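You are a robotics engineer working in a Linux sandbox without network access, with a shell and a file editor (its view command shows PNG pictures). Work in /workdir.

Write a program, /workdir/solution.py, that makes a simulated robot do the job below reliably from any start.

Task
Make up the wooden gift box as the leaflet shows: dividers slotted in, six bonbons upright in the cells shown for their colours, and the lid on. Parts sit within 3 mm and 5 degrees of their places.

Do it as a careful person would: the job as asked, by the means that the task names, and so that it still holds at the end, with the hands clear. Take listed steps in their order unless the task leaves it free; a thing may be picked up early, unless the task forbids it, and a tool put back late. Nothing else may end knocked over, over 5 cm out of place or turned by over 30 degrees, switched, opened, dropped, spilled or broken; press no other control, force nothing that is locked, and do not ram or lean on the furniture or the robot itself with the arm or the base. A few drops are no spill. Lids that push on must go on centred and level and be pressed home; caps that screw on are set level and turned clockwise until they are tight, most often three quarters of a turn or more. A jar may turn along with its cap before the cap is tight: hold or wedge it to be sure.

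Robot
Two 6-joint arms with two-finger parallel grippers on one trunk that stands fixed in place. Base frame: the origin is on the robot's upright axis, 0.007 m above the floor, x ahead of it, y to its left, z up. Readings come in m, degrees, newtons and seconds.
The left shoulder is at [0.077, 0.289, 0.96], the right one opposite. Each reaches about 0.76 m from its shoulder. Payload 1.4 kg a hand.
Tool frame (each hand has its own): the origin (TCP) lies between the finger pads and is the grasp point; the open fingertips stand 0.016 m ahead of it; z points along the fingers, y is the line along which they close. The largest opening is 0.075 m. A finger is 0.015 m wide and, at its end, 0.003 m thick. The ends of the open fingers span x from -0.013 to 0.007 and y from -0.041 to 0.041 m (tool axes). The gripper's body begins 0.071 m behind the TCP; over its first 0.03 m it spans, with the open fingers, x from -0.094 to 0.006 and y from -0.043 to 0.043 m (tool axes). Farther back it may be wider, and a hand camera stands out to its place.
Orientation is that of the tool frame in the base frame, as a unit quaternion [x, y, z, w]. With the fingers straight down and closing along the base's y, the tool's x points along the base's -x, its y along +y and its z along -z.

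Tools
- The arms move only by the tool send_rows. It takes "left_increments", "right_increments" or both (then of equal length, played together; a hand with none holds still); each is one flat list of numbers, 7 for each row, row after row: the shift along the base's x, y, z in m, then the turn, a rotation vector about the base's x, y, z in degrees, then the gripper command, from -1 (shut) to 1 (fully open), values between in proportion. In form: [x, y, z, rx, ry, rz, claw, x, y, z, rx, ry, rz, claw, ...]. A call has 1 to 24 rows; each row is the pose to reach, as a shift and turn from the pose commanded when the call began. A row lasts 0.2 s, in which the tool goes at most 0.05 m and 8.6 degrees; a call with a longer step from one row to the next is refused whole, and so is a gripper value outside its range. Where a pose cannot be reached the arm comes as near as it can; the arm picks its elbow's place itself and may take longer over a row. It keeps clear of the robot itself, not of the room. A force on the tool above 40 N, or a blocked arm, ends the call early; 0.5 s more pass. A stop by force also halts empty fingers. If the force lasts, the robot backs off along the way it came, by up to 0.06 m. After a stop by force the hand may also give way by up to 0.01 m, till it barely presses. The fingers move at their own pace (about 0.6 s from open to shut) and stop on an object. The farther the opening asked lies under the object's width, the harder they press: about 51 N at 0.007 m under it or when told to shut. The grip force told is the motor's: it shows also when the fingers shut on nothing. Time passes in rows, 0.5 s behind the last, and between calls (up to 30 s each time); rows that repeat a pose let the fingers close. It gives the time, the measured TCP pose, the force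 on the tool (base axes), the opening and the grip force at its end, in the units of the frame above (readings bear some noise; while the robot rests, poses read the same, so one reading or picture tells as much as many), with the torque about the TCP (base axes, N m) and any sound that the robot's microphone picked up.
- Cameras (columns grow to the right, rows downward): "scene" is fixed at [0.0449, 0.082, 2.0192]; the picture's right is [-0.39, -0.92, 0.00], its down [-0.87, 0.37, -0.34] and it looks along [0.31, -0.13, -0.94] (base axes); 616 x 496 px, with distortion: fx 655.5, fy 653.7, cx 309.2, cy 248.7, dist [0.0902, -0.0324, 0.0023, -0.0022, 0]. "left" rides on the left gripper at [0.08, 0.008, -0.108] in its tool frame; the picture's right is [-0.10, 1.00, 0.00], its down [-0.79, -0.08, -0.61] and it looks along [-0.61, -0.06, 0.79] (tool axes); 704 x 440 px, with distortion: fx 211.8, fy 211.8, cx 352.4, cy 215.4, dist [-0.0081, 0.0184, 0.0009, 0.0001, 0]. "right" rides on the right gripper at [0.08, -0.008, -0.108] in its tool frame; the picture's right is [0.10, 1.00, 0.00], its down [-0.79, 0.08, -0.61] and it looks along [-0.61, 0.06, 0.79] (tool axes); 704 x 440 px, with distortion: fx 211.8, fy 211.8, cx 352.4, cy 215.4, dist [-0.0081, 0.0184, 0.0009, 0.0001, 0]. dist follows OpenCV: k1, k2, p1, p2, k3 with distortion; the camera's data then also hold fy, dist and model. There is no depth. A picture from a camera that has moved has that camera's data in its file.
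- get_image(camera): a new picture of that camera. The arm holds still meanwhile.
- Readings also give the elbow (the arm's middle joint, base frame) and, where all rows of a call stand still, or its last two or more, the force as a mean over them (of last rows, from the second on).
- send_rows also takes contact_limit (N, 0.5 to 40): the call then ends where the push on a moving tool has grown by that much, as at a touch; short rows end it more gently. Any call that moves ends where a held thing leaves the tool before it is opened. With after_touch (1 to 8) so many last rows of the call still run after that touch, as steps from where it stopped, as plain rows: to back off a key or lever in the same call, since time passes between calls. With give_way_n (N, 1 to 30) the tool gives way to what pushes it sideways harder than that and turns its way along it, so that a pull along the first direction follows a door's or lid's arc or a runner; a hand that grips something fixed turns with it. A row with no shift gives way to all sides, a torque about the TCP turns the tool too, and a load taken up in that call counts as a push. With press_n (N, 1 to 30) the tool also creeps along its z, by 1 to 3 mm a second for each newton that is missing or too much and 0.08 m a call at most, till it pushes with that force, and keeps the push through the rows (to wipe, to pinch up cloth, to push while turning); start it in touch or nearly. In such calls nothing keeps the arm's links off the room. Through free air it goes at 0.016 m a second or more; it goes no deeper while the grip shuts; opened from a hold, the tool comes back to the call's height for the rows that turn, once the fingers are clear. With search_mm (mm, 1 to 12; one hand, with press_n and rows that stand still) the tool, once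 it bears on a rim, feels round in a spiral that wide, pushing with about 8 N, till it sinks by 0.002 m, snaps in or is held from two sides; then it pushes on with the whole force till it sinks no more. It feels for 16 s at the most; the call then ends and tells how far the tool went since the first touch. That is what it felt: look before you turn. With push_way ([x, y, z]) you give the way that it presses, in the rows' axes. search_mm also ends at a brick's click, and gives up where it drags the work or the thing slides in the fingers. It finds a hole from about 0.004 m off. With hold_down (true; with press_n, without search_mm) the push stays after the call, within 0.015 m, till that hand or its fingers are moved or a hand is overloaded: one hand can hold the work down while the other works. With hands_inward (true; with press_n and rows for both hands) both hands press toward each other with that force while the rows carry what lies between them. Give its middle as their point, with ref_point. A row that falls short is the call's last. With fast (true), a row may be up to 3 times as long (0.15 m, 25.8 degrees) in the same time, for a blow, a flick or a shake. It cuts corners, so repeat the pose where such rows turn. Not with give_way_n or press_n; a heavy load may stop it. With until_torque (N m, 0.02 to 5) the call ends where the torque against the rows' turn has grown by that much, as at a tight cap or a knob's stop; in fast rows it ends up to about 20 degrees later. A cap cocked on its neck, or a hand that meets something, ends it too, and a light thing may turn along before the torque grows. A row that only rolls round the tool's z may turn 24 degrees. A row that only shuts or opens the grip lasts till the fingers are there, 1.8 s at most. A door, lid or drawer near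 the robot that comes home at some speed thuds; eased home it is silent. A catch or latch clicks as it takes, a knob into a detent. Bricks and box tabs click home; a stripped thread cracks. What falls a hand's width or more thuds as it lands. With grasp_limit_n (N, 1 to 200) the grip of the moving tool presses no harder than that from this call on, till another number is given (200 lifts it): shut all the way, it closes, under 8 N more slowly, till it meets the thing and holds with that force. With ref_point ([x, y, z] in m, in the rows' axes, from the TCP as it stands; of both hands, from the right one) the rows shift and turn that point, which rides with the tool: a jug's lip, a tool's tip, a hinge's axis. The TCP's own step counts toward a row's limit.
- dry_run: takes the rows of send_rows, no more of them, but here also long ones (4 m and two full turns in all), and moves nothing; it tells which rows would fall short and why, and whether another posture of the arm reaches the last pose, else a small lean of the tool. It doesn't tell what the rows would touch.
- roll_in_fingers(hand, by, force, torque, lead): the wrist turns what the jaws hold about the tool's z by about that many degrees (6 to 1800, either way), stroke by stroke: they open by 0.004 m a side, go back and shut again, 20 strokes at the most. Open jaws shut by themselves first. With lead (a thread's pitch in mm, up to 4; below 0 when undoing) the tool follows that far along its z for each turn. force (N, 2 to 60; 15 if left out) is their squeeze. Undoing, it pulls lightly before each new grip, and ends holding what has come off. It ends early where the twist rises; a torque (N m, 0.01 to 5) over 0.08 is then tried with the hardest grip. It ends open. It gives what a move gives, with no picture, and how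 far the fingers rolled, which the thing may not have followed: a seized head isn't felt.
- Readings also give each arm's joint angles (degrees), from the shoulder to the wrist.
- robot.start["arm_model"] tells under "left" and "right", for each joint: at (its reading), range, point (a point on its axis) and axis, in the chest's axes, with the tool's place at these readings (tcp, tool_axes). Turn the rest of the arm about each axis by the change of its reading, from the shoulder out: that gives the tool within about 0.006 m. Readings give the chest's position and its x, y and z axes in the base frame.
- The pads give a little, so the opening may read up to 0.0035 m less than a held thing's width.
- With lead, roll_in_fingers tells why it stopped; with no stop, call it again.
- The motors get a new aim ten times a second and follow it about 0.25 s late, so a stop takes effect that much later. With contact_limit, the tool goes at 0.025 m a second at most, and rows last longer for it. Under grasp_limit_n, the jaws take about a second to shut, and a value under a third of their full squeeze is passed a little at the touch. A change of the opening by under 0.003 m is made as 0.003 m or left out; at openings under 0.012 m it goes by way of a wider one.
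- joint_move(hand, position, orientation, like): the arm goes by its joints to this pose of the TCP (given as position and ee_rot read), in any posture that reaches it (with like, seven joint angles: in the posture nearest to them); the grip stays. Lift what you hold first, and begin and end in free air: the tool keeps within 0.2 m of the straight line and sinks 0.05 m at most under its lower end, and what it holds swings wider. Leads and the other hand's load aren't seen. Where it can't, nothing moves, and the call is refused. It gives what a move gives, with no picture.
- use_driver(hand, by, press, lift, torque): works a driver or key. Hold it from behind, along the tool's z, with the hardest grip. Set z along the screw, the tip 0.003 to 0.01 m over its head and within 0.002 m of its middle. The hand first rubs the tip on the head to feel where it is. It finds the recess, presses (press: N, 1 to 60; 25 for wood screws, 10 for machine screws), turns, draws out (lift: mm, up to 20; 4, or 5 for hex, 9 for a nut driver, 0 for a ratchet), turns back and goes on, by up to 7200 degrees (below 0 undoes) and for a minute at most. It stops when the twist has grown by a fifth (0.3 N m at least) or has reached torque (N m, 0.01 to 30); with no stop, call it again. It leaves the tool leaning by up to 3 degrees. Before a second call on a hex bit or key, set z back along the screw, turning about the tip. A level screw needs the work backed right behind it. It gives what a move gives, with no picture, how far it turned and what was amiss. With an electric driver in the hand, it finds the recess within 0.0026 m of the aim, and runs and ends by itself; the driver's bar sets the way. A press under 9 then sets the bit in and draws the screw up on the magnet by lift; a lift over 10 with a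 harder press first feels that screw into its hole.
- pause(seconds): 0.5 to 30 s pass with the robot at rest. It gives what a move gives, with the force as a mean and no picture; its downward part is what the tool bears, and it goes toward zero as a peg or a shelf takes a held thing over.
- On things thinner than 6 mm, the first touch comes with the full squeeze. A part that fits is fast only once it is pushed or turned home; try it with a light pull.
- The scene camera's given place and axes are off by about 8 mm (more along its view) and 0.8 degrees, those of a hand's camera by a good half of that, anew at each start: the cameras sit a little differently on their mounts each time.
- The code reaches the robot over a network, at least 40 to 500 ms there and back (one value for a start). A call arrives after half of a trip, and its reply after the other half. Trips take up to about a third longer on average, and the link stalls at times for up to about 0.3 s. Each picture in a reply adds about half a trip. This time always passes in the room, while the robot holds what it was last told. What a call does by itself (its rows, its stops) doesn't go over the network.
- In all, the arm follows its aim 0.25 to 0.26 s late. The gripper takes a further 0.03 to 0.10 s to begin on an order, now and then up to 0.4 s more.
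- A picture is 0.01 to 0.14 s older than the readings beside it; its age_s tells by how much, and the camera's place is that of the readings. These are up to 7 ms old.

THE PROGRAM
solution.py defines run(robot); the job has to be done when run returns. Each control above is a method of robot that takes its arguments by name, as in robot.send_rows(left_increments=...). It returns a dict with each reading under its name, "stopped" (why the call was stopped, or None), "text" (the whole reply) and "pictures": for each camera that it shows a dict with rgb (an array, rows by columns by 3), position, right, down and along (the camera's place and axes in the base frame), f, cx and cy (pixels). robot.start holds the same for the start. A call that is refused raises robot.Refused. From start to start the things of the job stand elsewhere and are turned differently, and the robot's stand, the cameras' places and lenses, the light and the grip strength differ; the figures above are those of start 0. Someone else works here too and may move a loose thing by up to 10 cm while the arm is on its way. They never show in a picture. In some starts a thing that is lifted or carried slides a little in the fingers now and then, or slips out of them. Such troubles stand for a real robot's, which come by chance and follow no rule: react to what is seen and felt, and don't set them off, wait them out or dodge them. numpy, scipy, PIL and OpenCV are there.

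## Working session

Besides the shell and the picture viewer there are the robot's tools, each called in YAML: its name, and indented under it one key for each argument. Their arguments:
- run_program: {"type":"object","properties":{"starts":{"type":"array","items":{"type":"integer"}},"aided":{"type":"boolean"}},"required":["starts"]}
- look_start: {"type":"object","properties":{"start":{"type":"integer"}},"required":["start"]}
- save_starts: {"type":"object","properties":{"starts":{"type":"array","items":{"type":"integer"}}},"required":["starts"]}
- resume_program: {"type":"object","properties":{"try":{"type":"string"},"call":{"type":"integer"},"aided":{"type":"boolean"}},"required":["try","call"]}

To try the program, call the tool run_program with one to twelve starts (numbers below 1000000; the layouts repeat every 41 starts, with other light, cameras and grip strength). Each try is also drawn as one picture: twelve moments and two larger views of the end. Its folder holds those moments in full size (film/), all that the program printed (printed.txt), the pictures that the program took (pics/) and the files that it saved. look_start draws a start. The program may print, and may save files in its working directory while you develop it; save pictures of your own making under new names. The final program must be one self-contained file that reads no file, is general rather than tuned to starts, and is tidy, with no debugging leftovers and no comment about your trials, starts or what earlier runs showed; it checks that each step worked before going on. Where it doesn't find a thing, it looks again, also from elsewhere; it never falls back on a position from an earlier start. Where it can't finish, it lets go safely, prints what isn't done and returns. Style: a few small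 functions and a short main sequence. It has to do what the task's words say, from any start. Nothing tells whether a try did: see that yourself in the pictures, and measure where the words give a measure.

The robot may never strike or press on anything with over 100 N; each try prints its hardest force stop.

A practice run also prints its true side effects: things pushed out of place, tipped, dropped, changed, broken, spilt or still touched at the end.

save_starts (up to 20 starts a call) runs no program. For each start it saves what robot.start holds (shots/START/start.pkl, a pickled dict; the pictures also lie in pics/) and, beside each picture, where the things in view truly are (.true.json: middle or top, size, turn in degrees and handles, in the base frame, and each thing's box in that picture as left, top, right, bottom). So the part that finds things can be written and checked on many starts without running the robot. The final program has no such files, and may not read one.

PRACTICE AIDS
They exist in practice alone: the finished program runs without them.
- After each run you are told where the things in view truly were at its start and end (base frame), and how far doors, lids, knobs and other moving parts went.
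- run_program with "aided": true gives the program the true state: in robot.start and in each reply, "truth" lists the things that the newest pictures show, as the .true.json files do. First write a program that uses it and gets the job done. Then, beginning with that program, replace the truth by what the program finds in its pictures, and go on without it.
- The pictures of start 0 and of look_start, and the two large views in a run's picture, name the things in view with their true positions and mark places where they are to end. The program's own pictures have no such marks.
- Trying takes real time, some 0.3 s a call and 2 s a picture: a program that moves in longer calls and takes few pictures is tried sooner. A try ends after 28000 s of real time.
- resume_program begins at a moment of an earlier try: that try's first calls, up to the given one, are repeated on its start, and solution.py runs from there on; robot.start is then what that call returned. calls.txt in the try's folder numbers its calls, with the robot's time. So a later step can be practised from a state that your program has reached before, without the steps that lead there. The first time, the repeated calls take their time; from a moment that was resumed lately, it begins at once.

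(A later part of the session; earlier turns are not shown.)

View /workdir/tmp/a.png

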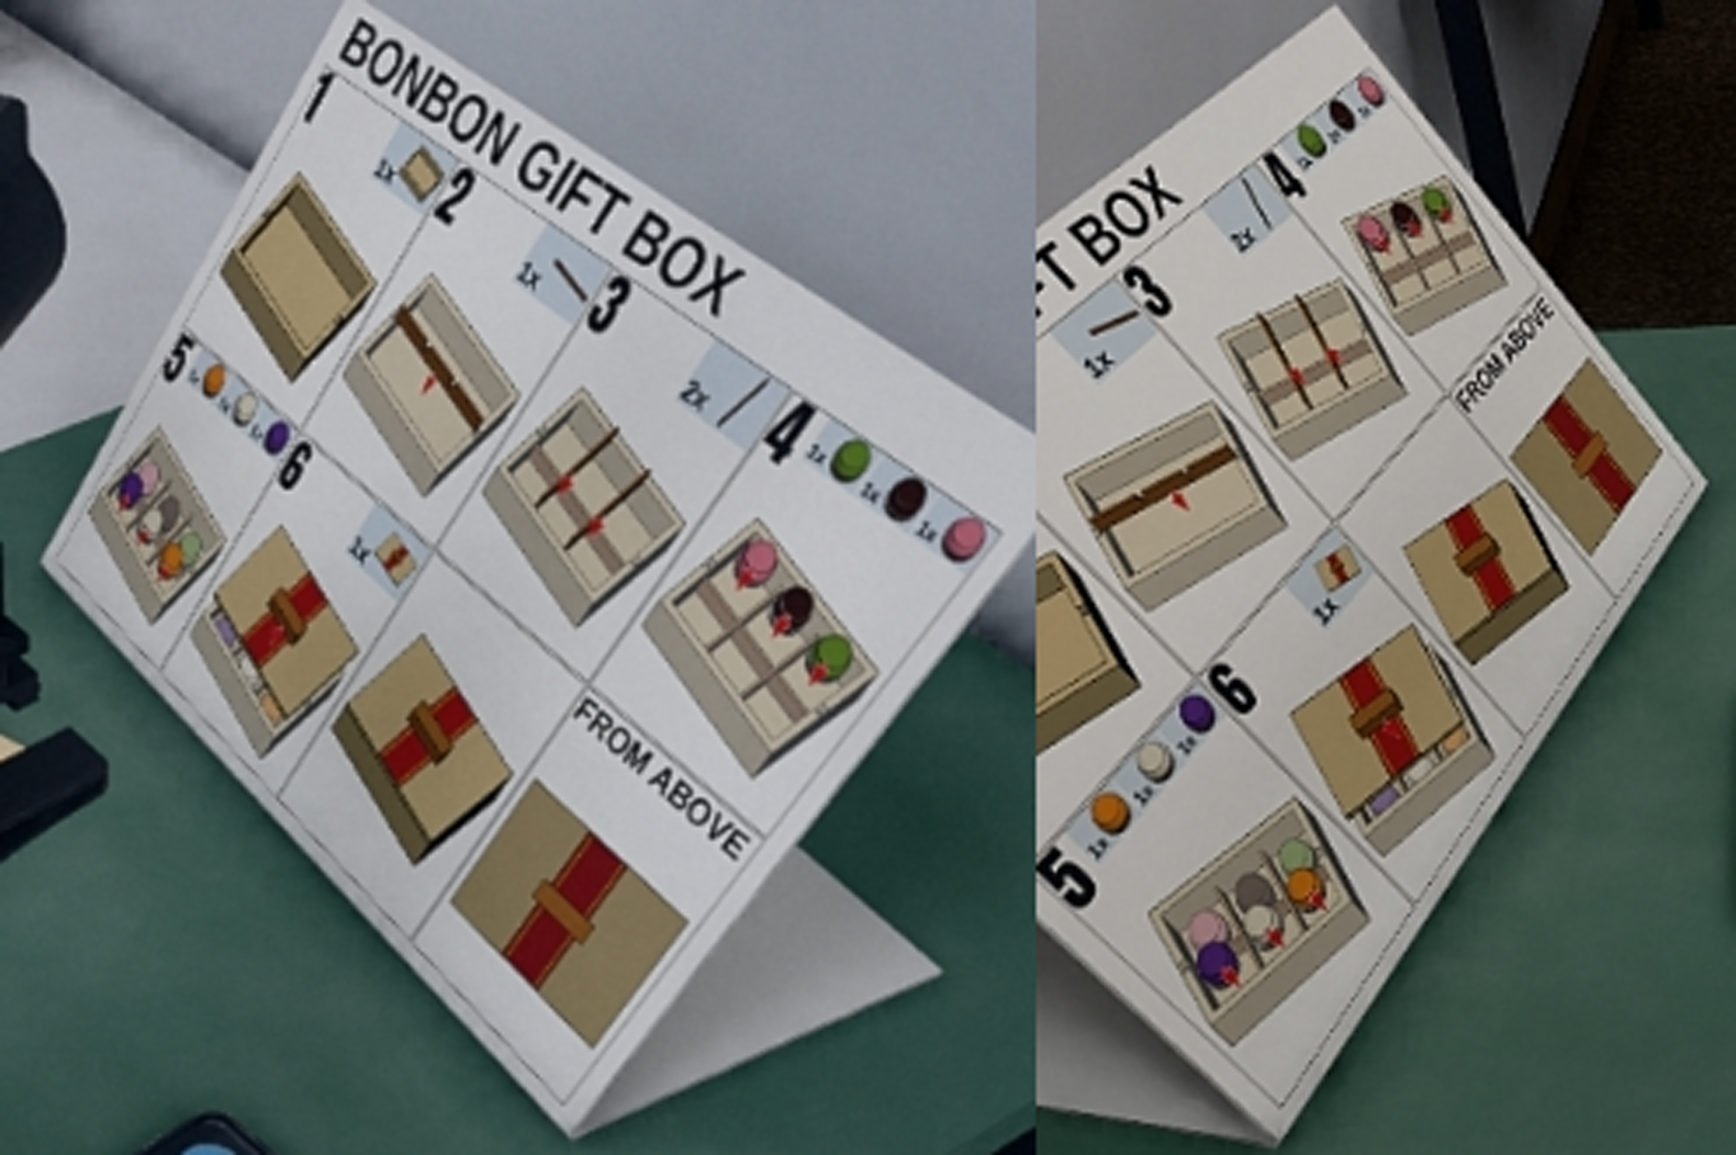

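save_starts:
  starts: [40,41,42,43,44,45,46,1000,5003,77777,123456,999999]

```text
shots/40: start.pkl, pics/000_scene.true.json, pics/000_right.true.json, pics/000_left.true.json
shots/41: start.pkl, pics/000_scene.true.json, pics/000_right.true.json, pics/000_left.true.json
shots/42: start.pkl, pics/000_scene.true.json, pics/000_right.true.json, pics/000_left.true.json
shots/43: start.pkl, pics/000_scene.true.json, pics/000_right.true.json, pics/000_left.true.json
shots/44: start.pkl, pics/000_scene.true.json, pics/000_right.true.json, pics/000_left.true.json
shots/45: start.pkl, pics/000_scene.true.json, pics/000_right.true.json, pics/000_left.true.json
shots/46: start.pkl, pics/000_scene.true.json, pics/000_right.true.json, pics/000_left.true.json
shots/1000: start.pkl, pics/000_scene.true.json, pics/000_right.true.json, pics/000_left.true.json
shots/5003: start.pkl, pics/000_scene.true.json, pics/000_right.true.json, pics/000_left.true.json
shots/77777: start.pkl, pics/000_scene.true.json, pics/000_right.true.json, pics/000_left.true.json
shots/123456: start.pkl, pics/000_scene.true.json, pics/000_right.true.json, pics/000_left.true.json
shots/999999: start.pkl, pics/000_scene.true.json, pics/000_right.true.json, pics/000_left.true.json
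```

```bash
cd /workdir && cat > tmp/leaf.py <<'E'
import pickle,cv2,numpy as np,os
ref=pickle.load(open('shots/0/start.pkl','rb'))['pictures']['scene']['rgb']
src=np.float32([[72,56],[283,-16],[316,117],[137,188]]);dst=np.float32([[0,0],[630,0],[630,450],[0,450]])
R=cv2.warpPerspective(ref,cv2.getPerspectiveTransform(src,dst),(630,450),flags=cv2.INTER_CUBIC)
s=cv2.AffineFeature_create(cv2.SIFT_create())
kr,dr=s.detectAndCompute(cv2.cvtColor(R,cv2.COLOR_RGB2GRAY),None)
s2=cv2.SIFT_create()
out=[]
for i in sorted(map(int,os.listdir('shots'))):
    im=pickle.load(open(f'shots/{i}/start.pkl','rb'))['pictures']['scene']['rgb']
    im=cv2.resize(im,None,fx=2,fy=2,interpolation=cv2.INTER_CUBIC)
    k,d=s2.detectAndCompute(cv2.cvtColor(im,cv2.COLOR_RGB2GRAY),None)
    m=cv2.BFMatcher().match(d,dr); m=sorted(m,key=lambda x:x.distance)[:200]
    H,inl=cv2.findHomography(np.float32([k[x.queryIdx].pt for x in m]),np.float32([kr[x.trainIdx].pt for x in m]),cv2.RANSAC,6)
    W=cv2.warpPerspective(im,H,(630,450))
    t=np.hstack([W[110:240,465:625],W[300:430,5:165]]).copy()
    t=cv2.resize(t,None,fx=.7,fy=.7)
    cv2.putText(t,str(i),(2,12),0,.45,(255,0,0),1)
    out.append(t)
while len(out)%7: out.append(out[0]*0)
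cv2.imwrite('tmp/a.png',np.vstack([np.hstack(out[r:r+7]) for r in range(0,len(out),7)])[:,:,::-1])
E
python3 tmp/leaf.py
```

```text
(no output)
```

View /workdir/tmp/a.png

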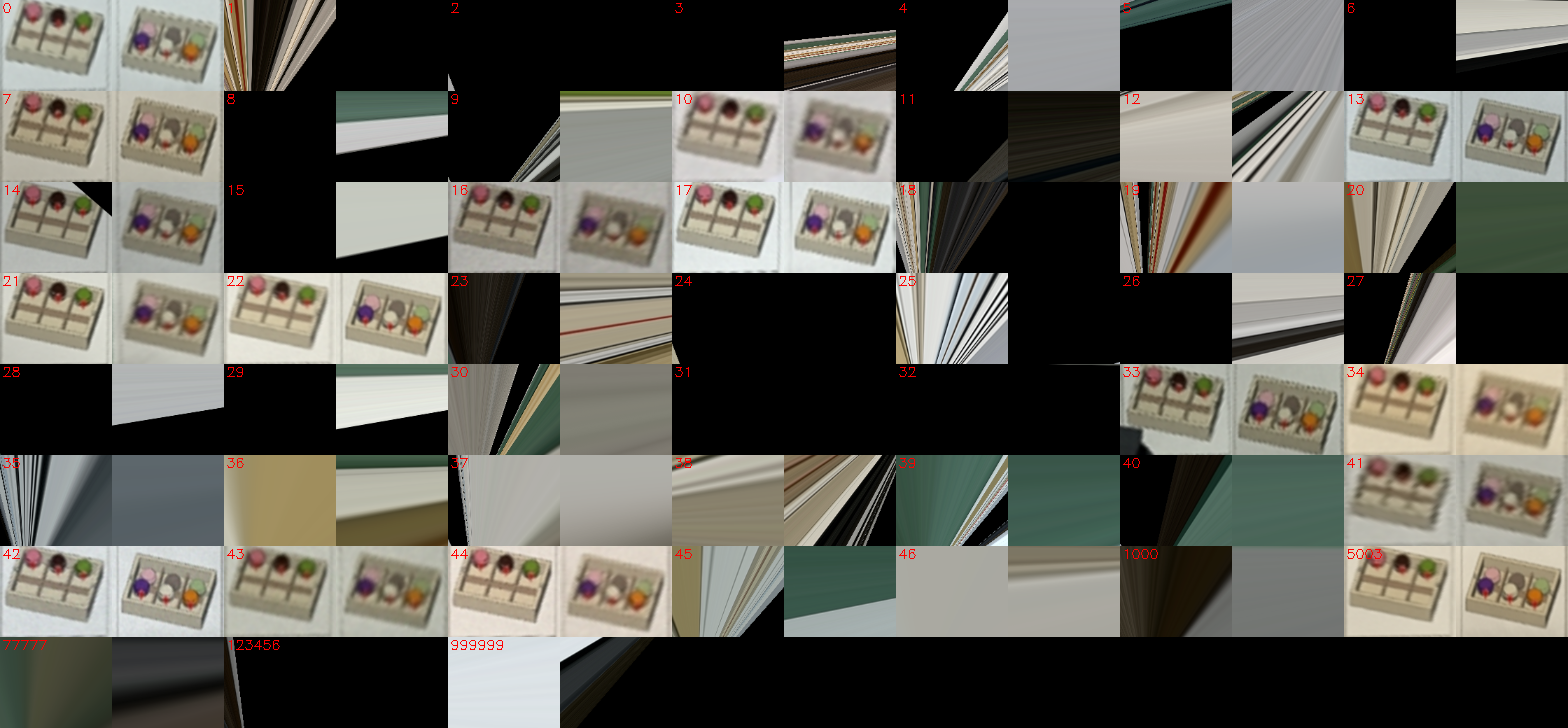

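```bash
cd /workdir && mkdir -p dev && cat > dev/xlib.py <<'E'
import numpy as np, cv2, pickle, time
from scipy.spatial.transform import Rotation as Rot
DOWN=np.diag([-1.,1,-1])
def rz(a): return Rot.from_euler('z',a,degrees=True).as_matrix()
def ry(a): return Rot.from_euler('y',a,degrees=True).as_matrix()
def rx(a): return Rot.from_euler('x',a,degrees=True).as_matrix()
LOG=[]
class Arm:
    def __init__(s,robot,side):
        s.r=robot;s.side=side;s.claw=1.;s.take(robot.start);s.cp=s.p.copy();s.cR=s.R.copy()
    def take(s,o):
        s.o=o;s.p=np.array(o[s.side+'_position']);s.R=Rot.from_quat(o[s.side+'_ee_rot']).as_matrix()
        s.f=np.array(o[s.side+'_wrist_force']);s.w=o[s.side+'_gripper_width']
    def go(s,p=None,R=None,claw=None,v=.04,hold=0,**kw):
        p=s.cp if p is None else np.array(p,float);R=s.cR if R is None else R
        if claw is not None:s.claw=claw
        d=p-s.cp;w=Rot.from_matrix(R@s.cR.T).as_rotvec(degrees=True)
        n=max(1,int(np.ceil(max(np.linalg.norm(d)/v,np.linalg.norm(w)/8))))
        k=0
        while k<n+hold:
            m=min(24,n+hold-k);rows=[]
            for i in range(1,m+1):
                a=(min(k+i,n)-min(k,n))/n
                rows+=list(d*a)+list(w*a)+[s.claw]
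            s.take(s.r.send_rows(**{s.side+'_increments':[float(x) for x in rows]},**kw));k+=m
            if s.o['stopped']: print('STOP',s.o['text']);break
        s.cp=p.copy();s.cR=R.copy()
        print(s.side,'t',s.o['t'],'cmd',p.round(4),'err',((s.p-p)*1e3).round(1),Rot.from_matrix(s.R@R.T).as_rotvec(degrees=True).round(2),'F',s.f,'w',s.w,s.o[s.side+'_grip_force'],list(s.o.get('pictures',{})))
    def look(s,tag,cam=None):
        o=s.r.get_image(camera=cam or s.side);LOG.append((tag,o));return o
def thing(o,n): return [t for t in o['truth'] if t['name']==n]
def dump(): pickle.dump(LOG,open('log.pkl','wb'))
E
cat > dev/x1.py <<'E'
def run(robot):
    print(type(robot.start['truth']), str(robot.start['truth'])[:300])
    L=Arm(robot,'left');Rr=Arm(robot,'right')
    b=thing(robot.start,'wooden gift box')[0];r=thing(robot.start,'slat rack')[0];l=thing(robot.start,'gift box lid')[0]
    z=b['foot_top_z'][0]
    bo=thing(robot.start,'green bonbon')[0]
    Rr.go(bo['centre'][:2]+[z+.07],DOWN);o=Rr.look('bon');print(o['text'],list(o))
    Rr.go([bo['centre'][0],bo['centre'][1],z+.08],ry(-35)@DOWN);Rr.look('bon2')
    Rr.go([.3,-.35,z+.2],DOWN)
    for yaw in (-44,0,46):
        L.go(b['centre'][:2]+[z+.075],rz(yaw)@DOWN);L.look('box')
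    L.go(r['centre'][:2]+[z+.1],rz(-18)@DOWN)
    for yaw in (-18,-108,60):
        L.go(r['centre'][:2]+[z+.065],rz(yaw)@DOWN);L.look('rack')
    L.go(l['centre'][:2]+[z+.1],rz(-20)@DOWN)
    L.go(l['centre'][:2]+[z+.065],rz(-20)@DOWN);L.look('lid')
    L.go(claw=-1,hold=3);L.look('lid')
    print(L.o['text'])
    dump()
E
cat dev/xlib.py dev/x1.py > solution.py
```

```text
(no output)
```

run_program:
  starts: [5]
  aided: true

```text
start 5: the program ran to its end; ended at 37 s after 23 calls; force stops 0; side effects: none; picture: runs/005_start5/film.png
truly, at the start (base frame, m): wooden gift box middle [0.311, 0.053, 0.766], turned -44.0 degrees; long divider middle [0.338, 0.277, 0.767], turned -18.0 degrees; short divider middle [0.326, 0.239, 0.767], turned -18.0 degrees; short divider middle [0.313, 0.201, 0.767], turned -18.0 degrees; brown bonbon middle [0.31, -0.164, 0.763], turned 97.0 degrees; purple bonbon middle [0.368, -0.157, 0.763], turned 97.0 degrees; green bonbon middle [0.375, -0.214, 0.763], turned 97.0 degrees; orange bonbon middle [0.425, -0.149, 0.763], turned 97.0 degrees; pink bonbon middle [0.432, -0.207, 0.763], turned 97.0 degrees; white bonbon middle [0.49, -0.199, 0.763], turned 97.0 degrees; gift box lid middle [0.493, 0.142, 0.76], turned 110.0 degrees; yellow bonbon middle [0.317, -0.221, 0.763], turned 97.0 degrees; slat rack middle [0.326, 0.239, 0.755], turned -108.0 degrees; bonbon dish middle [0.4, -0.182, 0.75], turned -83.0 degrees; blue bonbon middle [0.483, -0.142, 0.763], turned 97.0 degrees
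truly, at the end (base frame, m): wooden gift box middle [0.311, 0.053, 0.766], turned -44.0 degrees; long divider middle [0.338, 0.277, 0.767], turned -18.0 degrees; short divider middle [0.326, 0.239, 0.767], turned -18.0 degrees; short divider middle [0.313, 0.201, 0.767], turned -18.0 degrees; brown bonbon middle [0.31, -0.164, 0.763], turned 97.0 degrees; purple bonbon middle [0.368, -0.157, 0.763], turned 97.0 degrees; green bonbon middle [0.375, -0.214, 0.763], turned 97.0 degrees; orange bonbon middle [0.425, -0.149, 0.763], turned 97.0 degrees; pink bonbon middle [0.432, -0.207, 0.763], turned 97.0 degrees; white bonbon middle [0.49, -0.199, 0.763], turned 97.0 degrees; gift box lid middle [0.493, 0.142, 0.76], turned 110.0 degrees; slat rack middle [0.326, 0.239, 0.755], turned -108.0 degrees; yellow bonbon middle [0.317, -0.221, 0.763], turned 97.0 degrees; gift box leaflet middle [0.73, 0.018, 0.879], turned -93.0 degrees; bonbon dish middle [0.4, -0.182, 0.75], turned -83.0 degrees; blue bonbon middle [0.483, -0.142, 0.763], turned 97.0 degrees
6, 0.786]}, {'name': 'long divider', 'centre': [0.338, 0.277, 0.767], 'size': [0.135, 0.003, 0.018], 'yaw': -18.0, 'tilt': 0, 'foot_top_z': [0.758, 0.776]}, {'name'
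right t 1.8 cmd [ 0.375 -0.214  0.816] err [1.1 0.6 1.9] [-0.11 -0.23 -0.34] F [0.7 0.9 1.1] w 0.075 0.0 []
taken ['stopped', 'text', 'taken', 'truth', 'pictures']
right t 4.1 cmd [ 0.375 -0.214  0.826] err [-0.5  0.  -0.9] [-0.21  0.2   0.29] F [ 0.8  0.6 -1. ] w 0.075 0.0 []
right t 6.8 cmd [ 0.3   -0.35   0.946] err [-2.   1.   1.8] [ 0.   -0.23 -0.46] F [-1.8 -0.3 -0.8] w 0.075 0.0 []
left t 9.1 cmd [0.311 0.053 0.821] err [-3.1  0.3  1.9] [ 0.17 -0.19  0.31] F [-1.6  1.1  1. ] w 0.075 0.1 []
left t 11.8 cmd [0.311 0.053 0.821] err [-0.6  0.2 -0.4] [ 0.34  0.23 -0.34] F [ 1.2 -1.4 -1.8] w 0.075 0.0 []
left t 14.4 cmd [0.311 0.053 0.821] err [-1.4 -0.1 -0.7] [ 0.38  0.28 -0.61] F [ 1.6 -1.7  0. ] w 0.075 0.2 []
left t 17.9 cmd [0.326 0.239 0.846] err [1.5 1.  0.3] [ 0.11 -0.02  0.28] F [ 1.9 -0.1 -0.4] w 0.075 0.1 []
left t 19.0 cmd [0.326 0.239 0.811] err [0.9 1.6 1.2] [ 0.1  -0.13  0.28] F [ 0.3 -0.1  1.3] w 0.075 0.0 []
left t 22.8 cmd [0.326 0.239 0.811] err [-0.1 -0.1 -0.9] [0.19 0.13 0.27] F [-1.7  1.   0.1] w 0.075 0.1 []
left t 28.6 cmd [0.326 0.239 0.811] err [-0.2  1.  -0.1] [ 0.1   0.06 -0.41] F [ 2.2 -0.3 -0.7] w 0.075 0.1 []
left t 32.1 cmd [0.493 0.142 0.846] err [ 0.7 -0.8  1.1] [-0.19 -0.43  0.3 ] F [-5.   1.5 -0.1] w 0.075 0.1 []
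left t 33.2 cmd [0.493 0.142 0.811] err [ 0.8 -0.4  2. ] [-0.04 -0.23  0.3 ] F [ 1.7 -0.9  0.3] w 0.075 0.1 []
left t 36.0 cmd [0.493 0.142 0.811] err [ 1.2 -0.3  1.6] [-0.04 -0.23  0.19] F [-1.8  1.3  0.3] w 0.0 41.7 []
t: 36.0
left_position: [0.4942, 0.1417, 0.8126]
left_ee_rot: [0.172, 0.985, 0.0, 0.002]
left_wrist_force: [-1.8, 1.3, 0.3]
left_mean force: [-2.05, 0.9, 0.13]
left_moment: [-0.02, -0.02, -0.04]
left_gripper_width: 0.0
left_grip_force: 41.7
left_joint angles: [20.0, 62.8, 0.0, 47.2, 69.8, 90.0, 0.2]
left_elbow: [0.2989, 0.213, 1.081]
right_position: [0.2983, -0.3492, 0.9478]
right_ee_rot: [0.003, 1.0, 0.0, 0.001]
right_wrist_force: [-1.4, -0.5, -0.5]
right_mean force: [-1.24, 0.16, -0.68]
right_moment: [-0.04, 0.0, -0.05]
right_gripper_width: 0.075
right_grip_force: 0.1
right_joint angles: [-9.9, 3.5, 0.0, 108.3, 68.1, 90.0, -9.7]
right_elbow: [0.0959, -0.3061, 1.2239]
left joints allow a turn about the tool's z of: [120.0, -120.0]
chest position: [0.0001, -0.0, 0.9601]
chest axes: [[1.0, 0.0, 0.0], [0.0, 1.0, 0.0], [0.0, 0.0, 1.0]]
```

```bash
cd /workdir && ls runs/005_start5 runs/005_start5/pics runs/005_start5/film; head -c 600 runs/005_start5/calls.txt; python3 -c "
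import pickle,cv2,numpy as np
L=pickle.load(open('runs/005_start5/log.pkl','rb'))
ims=[list(o['pictures'].values())[0]['rgb'] for t,o in L]
print(len(ims), L[0][1]['taken'])
def mont(idx,name):
    c=[cv2.resize(ims[i][0:330,150:560],None,fx=2,fy=2,interpolation=cv2.INTER_CUBIC) for i in idx]
    cv2.imwrite(name,np.vstack([np.hstack(c[:2]),np.hstack(c[2:])])[:,:,::-1])
mont([2,3,4,0],'tmp/a.png');mont([5,6,7,9],'tmp/b.png')
"
```

```text
runs/005_start5:
calls.txt
film
film.png
log.pkl
pics
printed.txt
solution.py

runs/005_start5/film:
00_0s.png
01_7s.png
02_7s.png
03_12s.png
04_18s.png
05_18s.png
06_23s.png
07_23s.png
08_29s.png
09_34s.png
10_34s.png
11_37s.png

runs/005_start5/pics:
000_left.json
000_left.png
000_right.json
000_right.png
000_scene.json
000_scene.png
002_right.json
002_right.png
004_right.json
004_right.png
008_left.json
008_left.png
010_left.json
010_left.png
013_left.json
013_left.png
017_left.json
017_left.png
019_left.json
019_left.png
023_left.json
023_left.png
026_left.json
026_left.png
029_left.json
029_left.png
1 1.8 s send_rows
2 2.1 s get_image
3 4.1 s send_rows
4 4.5 s get_image
5 6.8 s send_rows
6 9.1 s send_rows
7 9.5 s get_image
8 11.8 s send_rows
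9 12.2 s get_image
10 14.4 s send_rows
11 14.9 s get_image
12 17.9 s send_rows
13 19.0 s send_rows
14 19.4 s get_image
15 22.8 s send_rows
16 23.2 s get_image
17 28.6 s send_rows
18 29.0 s get_image
19 32.1 s send_rows
20 33.2 s send_rows
21 33.8 s get_image
22 36.0 s send_rows
23 36.3 s get_image
10 
```

View /workdir/tmp/a.png

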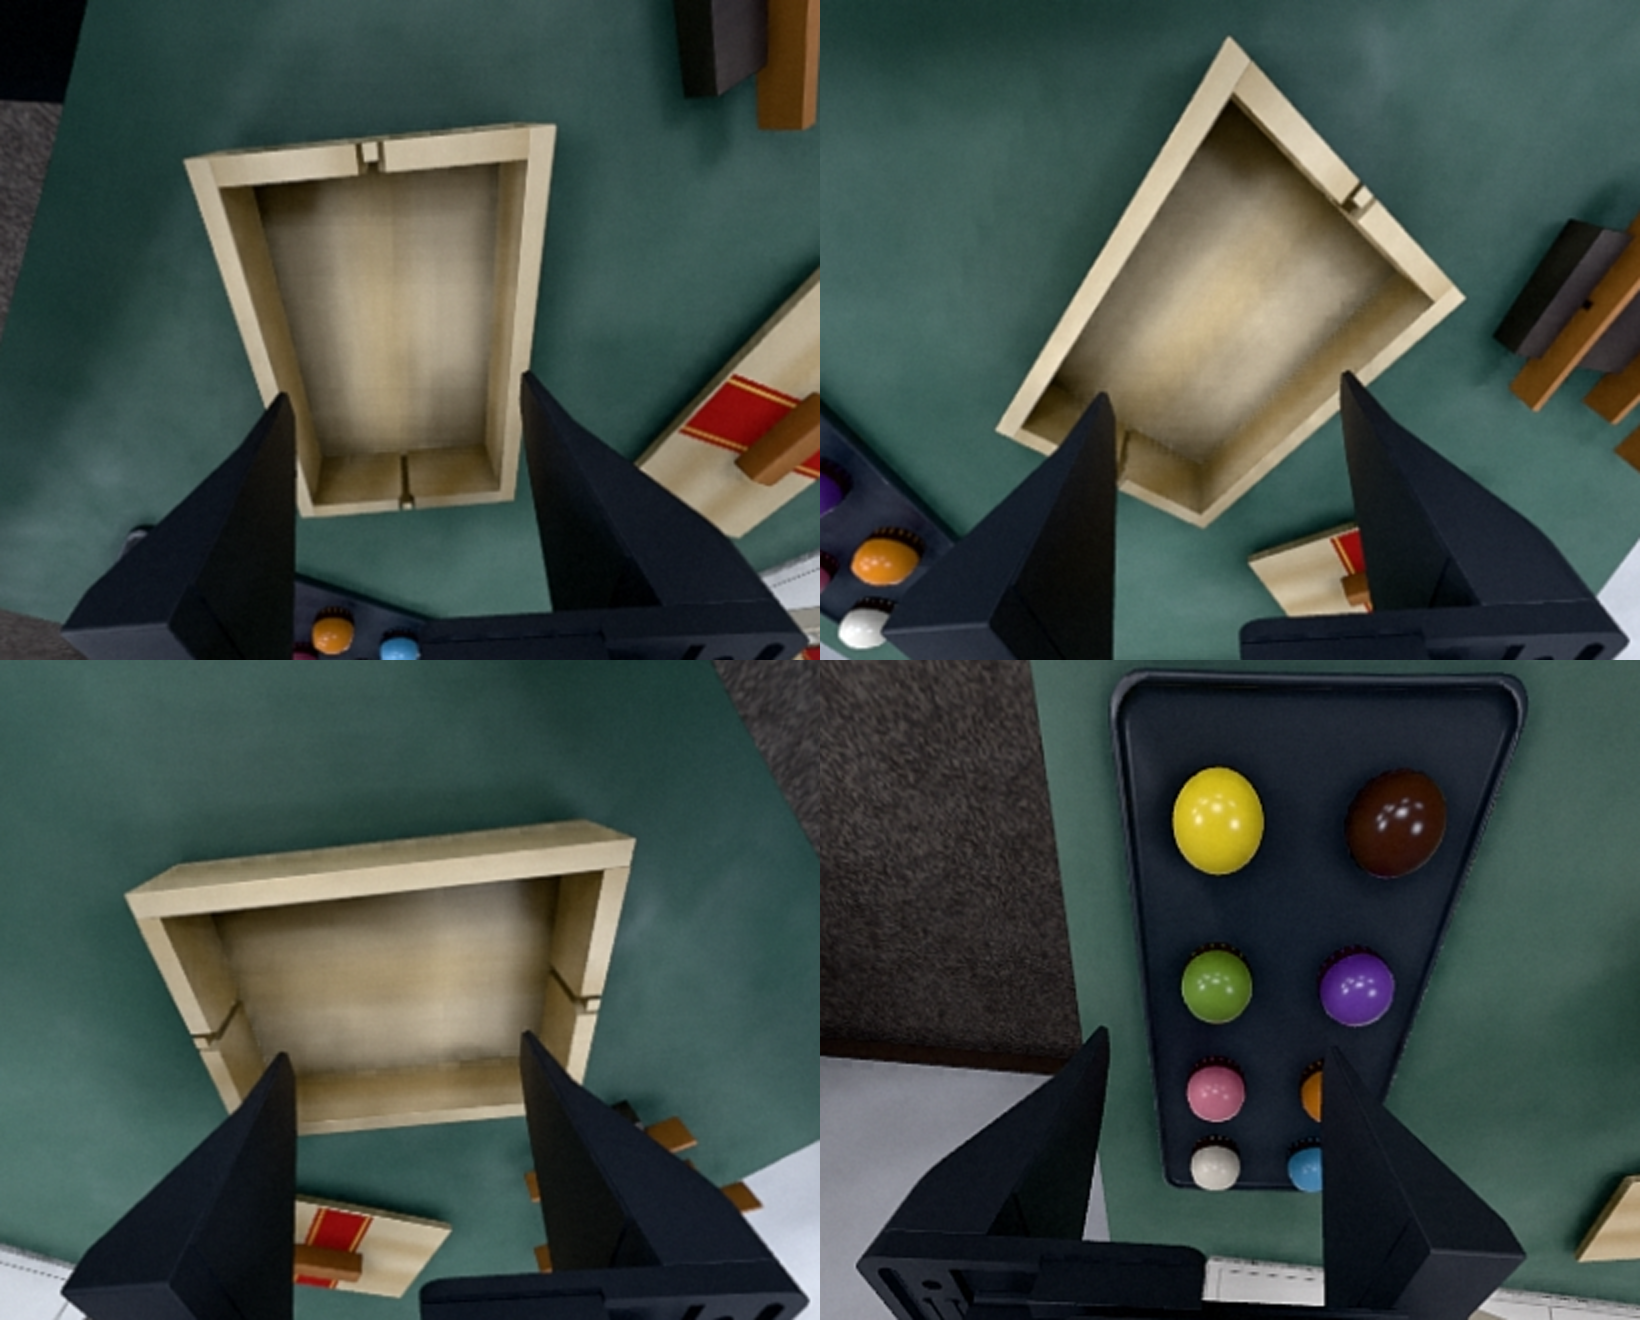

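View /workdir/tmp/b.png

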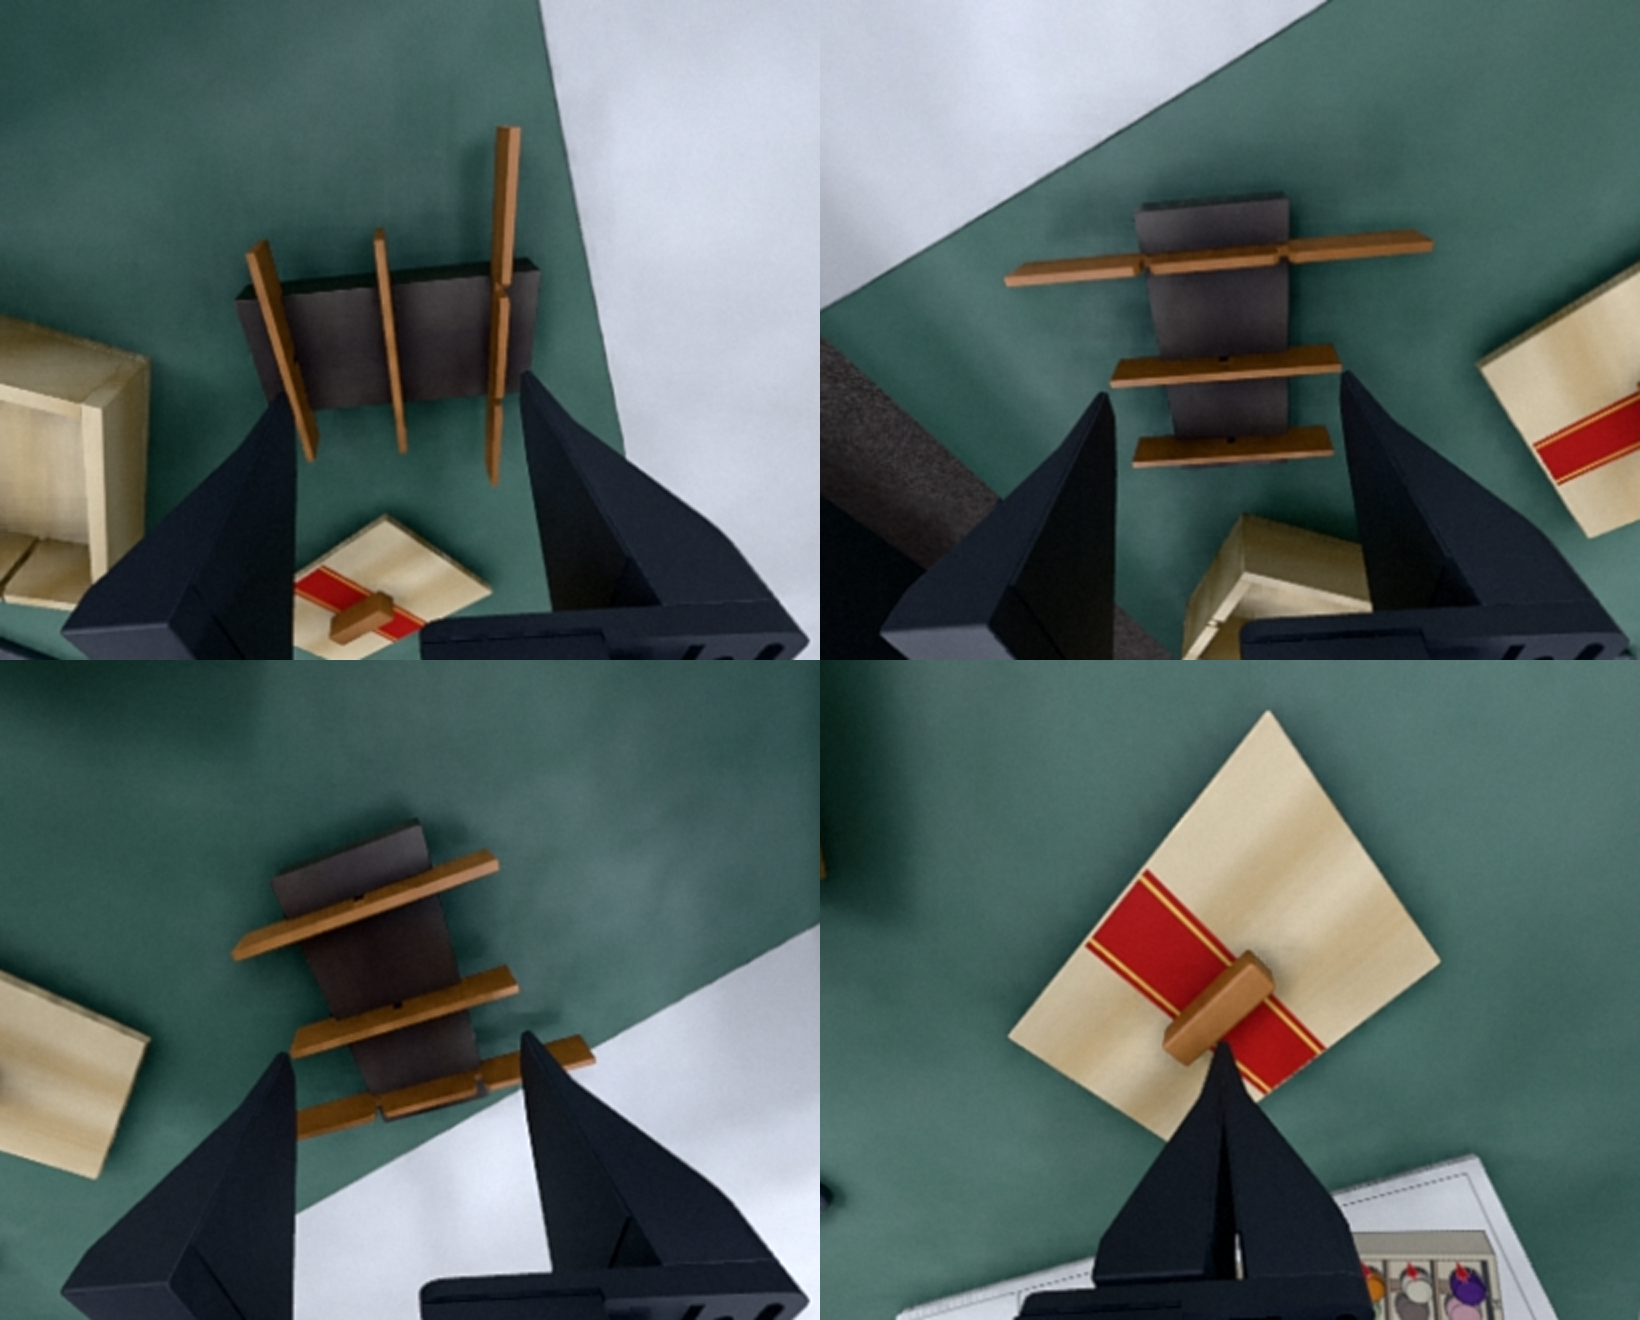

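```bash
cd /workdir && python3 -c "
import pickle,cv2,numpy as np,os
from scipy.spatial.transform import Rotation as Rot
np.set_printoptions(precision=4,suppress=True,linewidth=200)
ims=[]
for i in range(12):
    d=pickle.load(open(f'shots/{i}/start.pkl','rb'))
    for s in ['left','right']:
        p=d['pictures'][s];R=Rot.from_quat(d[s+'_ee_rot']).as_matrix()
        if i<5: print(i,s,R.T@(p['position']-d[s+'_position']),R.T@p['right'],R.T@p['along'],p['cx'],p['cy'],p['dist'],p['rgb'].shape)
    ims.append(cv2.resize(d['pictures']['left']['rgb'],None,fx=.65,fy=.65,interpolation=cv2.INTER_AREA))
cv2.imwrite('tmp/a.png',np.vstack([np.hstack(ims[r:r+4]) for r in range(0,12,4)])[:,:,::-1])
"
```

```text
0 left [ 0.0795  0.0068 -0.1074] [-0.0952  0.9955  0.0004] [-0.6091 -0.0586  0.791 ] 352.4 215.4 [-0.0081  0.0184  0.0009  0.0001  0.    ] (440, 704, 3)
0 right [ 0.0789 -0.009  -0.1065] [0.0978 0.9952 0.0023] [-0.6088  0.0579  0.7912] 352.4 215.4 [-0.0081  0.0184  0.0009  0.0001  0.    ] (440, 704, 3)
1 left [ 0.0791  0.0069 -0.107 ] [-0.0992  0.9951 -0.0014] [-0.61   -0.0596  0.7901] 352.4 215.4 [-0.0081  0.0184  0.0009  0.0001  0.    ] (440, 704, 3)
1 right [ 0.0787 -0.0089 -0.1062] [0.0975 0.9953 0.0001] [-0.6097  0.0597  0.7904] 352.4 215.4 [-0.0081  0.0184  0.0009  0.0001  0.    ] (440, 704, 3)
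2 left [ 0.0791  0.0073 -0.1073] [-0.0998  0.995  -0.0001] [-0.6092 -0.061   0.7906] 352.4 215.4 [-0.0081  0.0184  0.0009  0.0001  0.    ] (440, 704, 3)
2 right [ 0.0787 -0.009  -0.1063] [ 0.0946  0.9955 -0.0005] [-0.6087  0.0582  0.7913] 352.4 215.4 [-0.0081  0.0184  0.0009  0.0001  0.    ] (440, 704, 3)
3 left [ 0.0791  0.0072 -0.1075] [-0.0979  0.9952 -0.0013] [-0.609  -0.0589  0.791 ] 352.4 215.4 [-0.0081  0.0184  0.0009  0.0001  0.    ] (440, 704, 3)
3 right [ 0.0783 -0.0091 -0.1065] [0.0973 0.9952 0.0002] [-0.6097  0.0594  0.7904] 352.4 215.4 [-0.0081  0.0184  0.0009  0.0001  0.    ] (440, 704, 3)
4 left [ 0.0791  0.0068 -0.1076] [-0.0957  0.9955 -0.0019] [-0.6078 -0.0569  0.7921] 352.4 215.4 [-0.0081  0.0184  0.0009  0.0001  0.    ] (440, 704, 3)
4 right [ 0.0787 -0.0092 -0.1062] [ 0.0977  0.9952 -0.0006] [-0.6083  0.0602  0.7914] 352.4 215.4 [-0.0081  0.0184  0.0009  0.0001  0.    ] (440, 704, 3)
```

View /workdir/tmp/a.png

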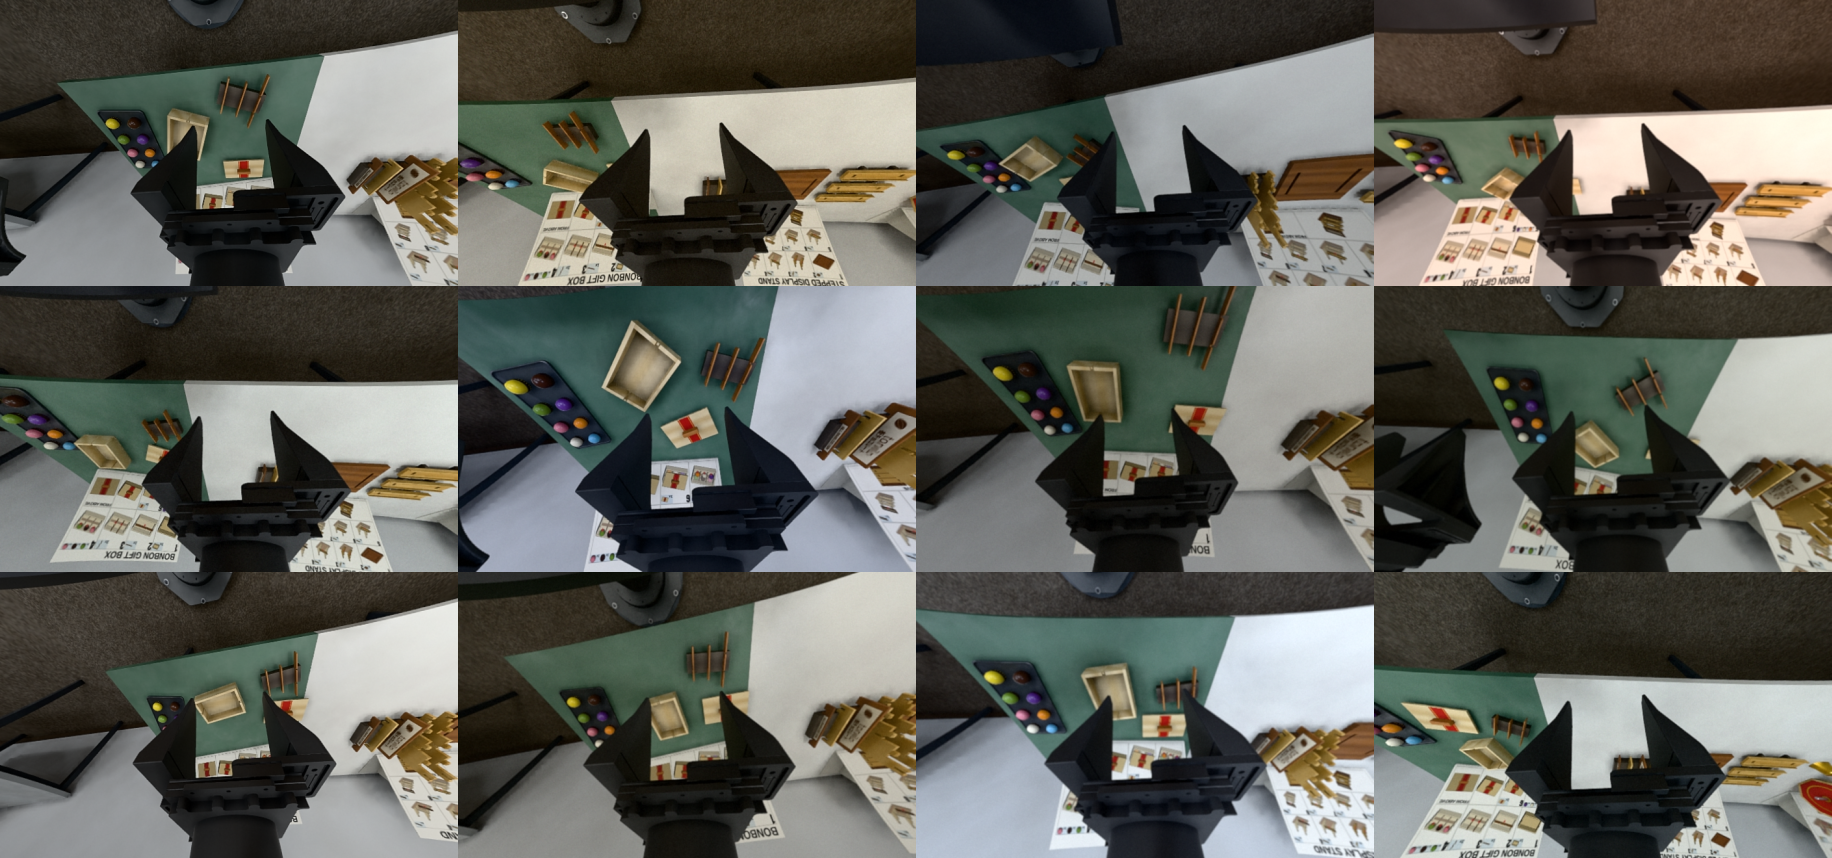

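```bash
cd /workdir && cat > dev/x2.py <<'E'
def ori(yaw,tilt=0,side=0): return rz(yaw)@ry(-tilt)@rx(side)@DOWN
def run(robot):
    L=Arm(robot,'left');Rr=Arm(robot,'right')
    b=thing(robot.start,'wooden gift box')[0];r=thing(robot.start,'slat rack')[0];l=thing(robot.start,'gift box lid')[0]
    z=b['foot_top_z'][0]
    P=lambda t,h,yaw=0,f=0: np.array(t['centre'][:2]+[z+h])+rz(yaw)@[f,0,0]
    def shot(a,tag,p,R):
        a.go(p,R);a.look(tag)['arm']={k:v for k,v in a.o.items() if k not in('truth','pictures')}
    bo=thing(robot.start,'pink bonbon')[0]
    L.go([.3,.3,z+.2],DOWN)
    shot(Rr,'bon',P(bo,.09),ori(0,40));shot(Rr,'bon',P(bo,.075,0,.04),ori(0,50))
    Rr.go([.3,-.35,z+.2],DOWN)
    L.go(P(b,.15),ori(-76))
    for yaw,tilt,h,f in [(-76,0,.13,0),(-76,0,.1,0),(-76,0,.07,0),(-76,0,.07,-.03),(-76,0,.07,0),(-76,0,.07,.03),(-76,0,.07,.06),(-76,0,.07,.09),(-76,0,.07,0),(-76,20,.08,0),(-76,40,.09,-.03),(-76,40,.08,.11),(-76,25,.07,.14),(-40,0,.07,0),(14,0,.07,0),(14,0,.07,.04),(50,0,.07,0),(14,0,.07,0),(-76,0,.07,0),(-120,0,.07,0),(-166,0,.07,0),(-76,0,.07,0)]:
        shot(L,'box',P(b,h,yaw,f),ori(yaw,tilt))
    L.go(P(l,.12),ori(-10,10))
    for yaw,tilt,h,f in [(-10,10,.08,0),(-100,0,.08,0),(-50,10,.06,0),(-10,40,.07,.02)]:
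        shot(L,'lid',P(l,h,yaw,f),ori(yaw,tilt))
    L.go(P(r,.15),ori(0))
    for yaw,tilt,h,f in [(0,0,.06,0),(-50,20,.07,0),(-90,40,.08,0.02),(-90,40,.08,-0.03),(-40,0,.1,0),(70,30,.08,0)]:
        shot(L,'rack',P(r,h,yaw,f),ori(yaw,tilt))
    L.go(P(r,.2),ori(0))
    L.go([.36,.42,z+.1],ori(0))
    for c in (1,.5,0,-.5,-.9,-1):
        L.go(claw=c);shot(L,'fing',None,None)
    L.go([.4,.3,z+.2],ori(0),claw=0)
    L.go([.36,.1,z+.2],ori(0))
    shot(Rr,'other',[.32,.0,z+.2],ori(40,55))
    L.go([.36,.12,z+.2],ori(-90))
    shot(Rr,'other',None,None)
    dump()
E
cat dev/xlib.py dev/x2.py > solution.py
```

```text
(no output)
```

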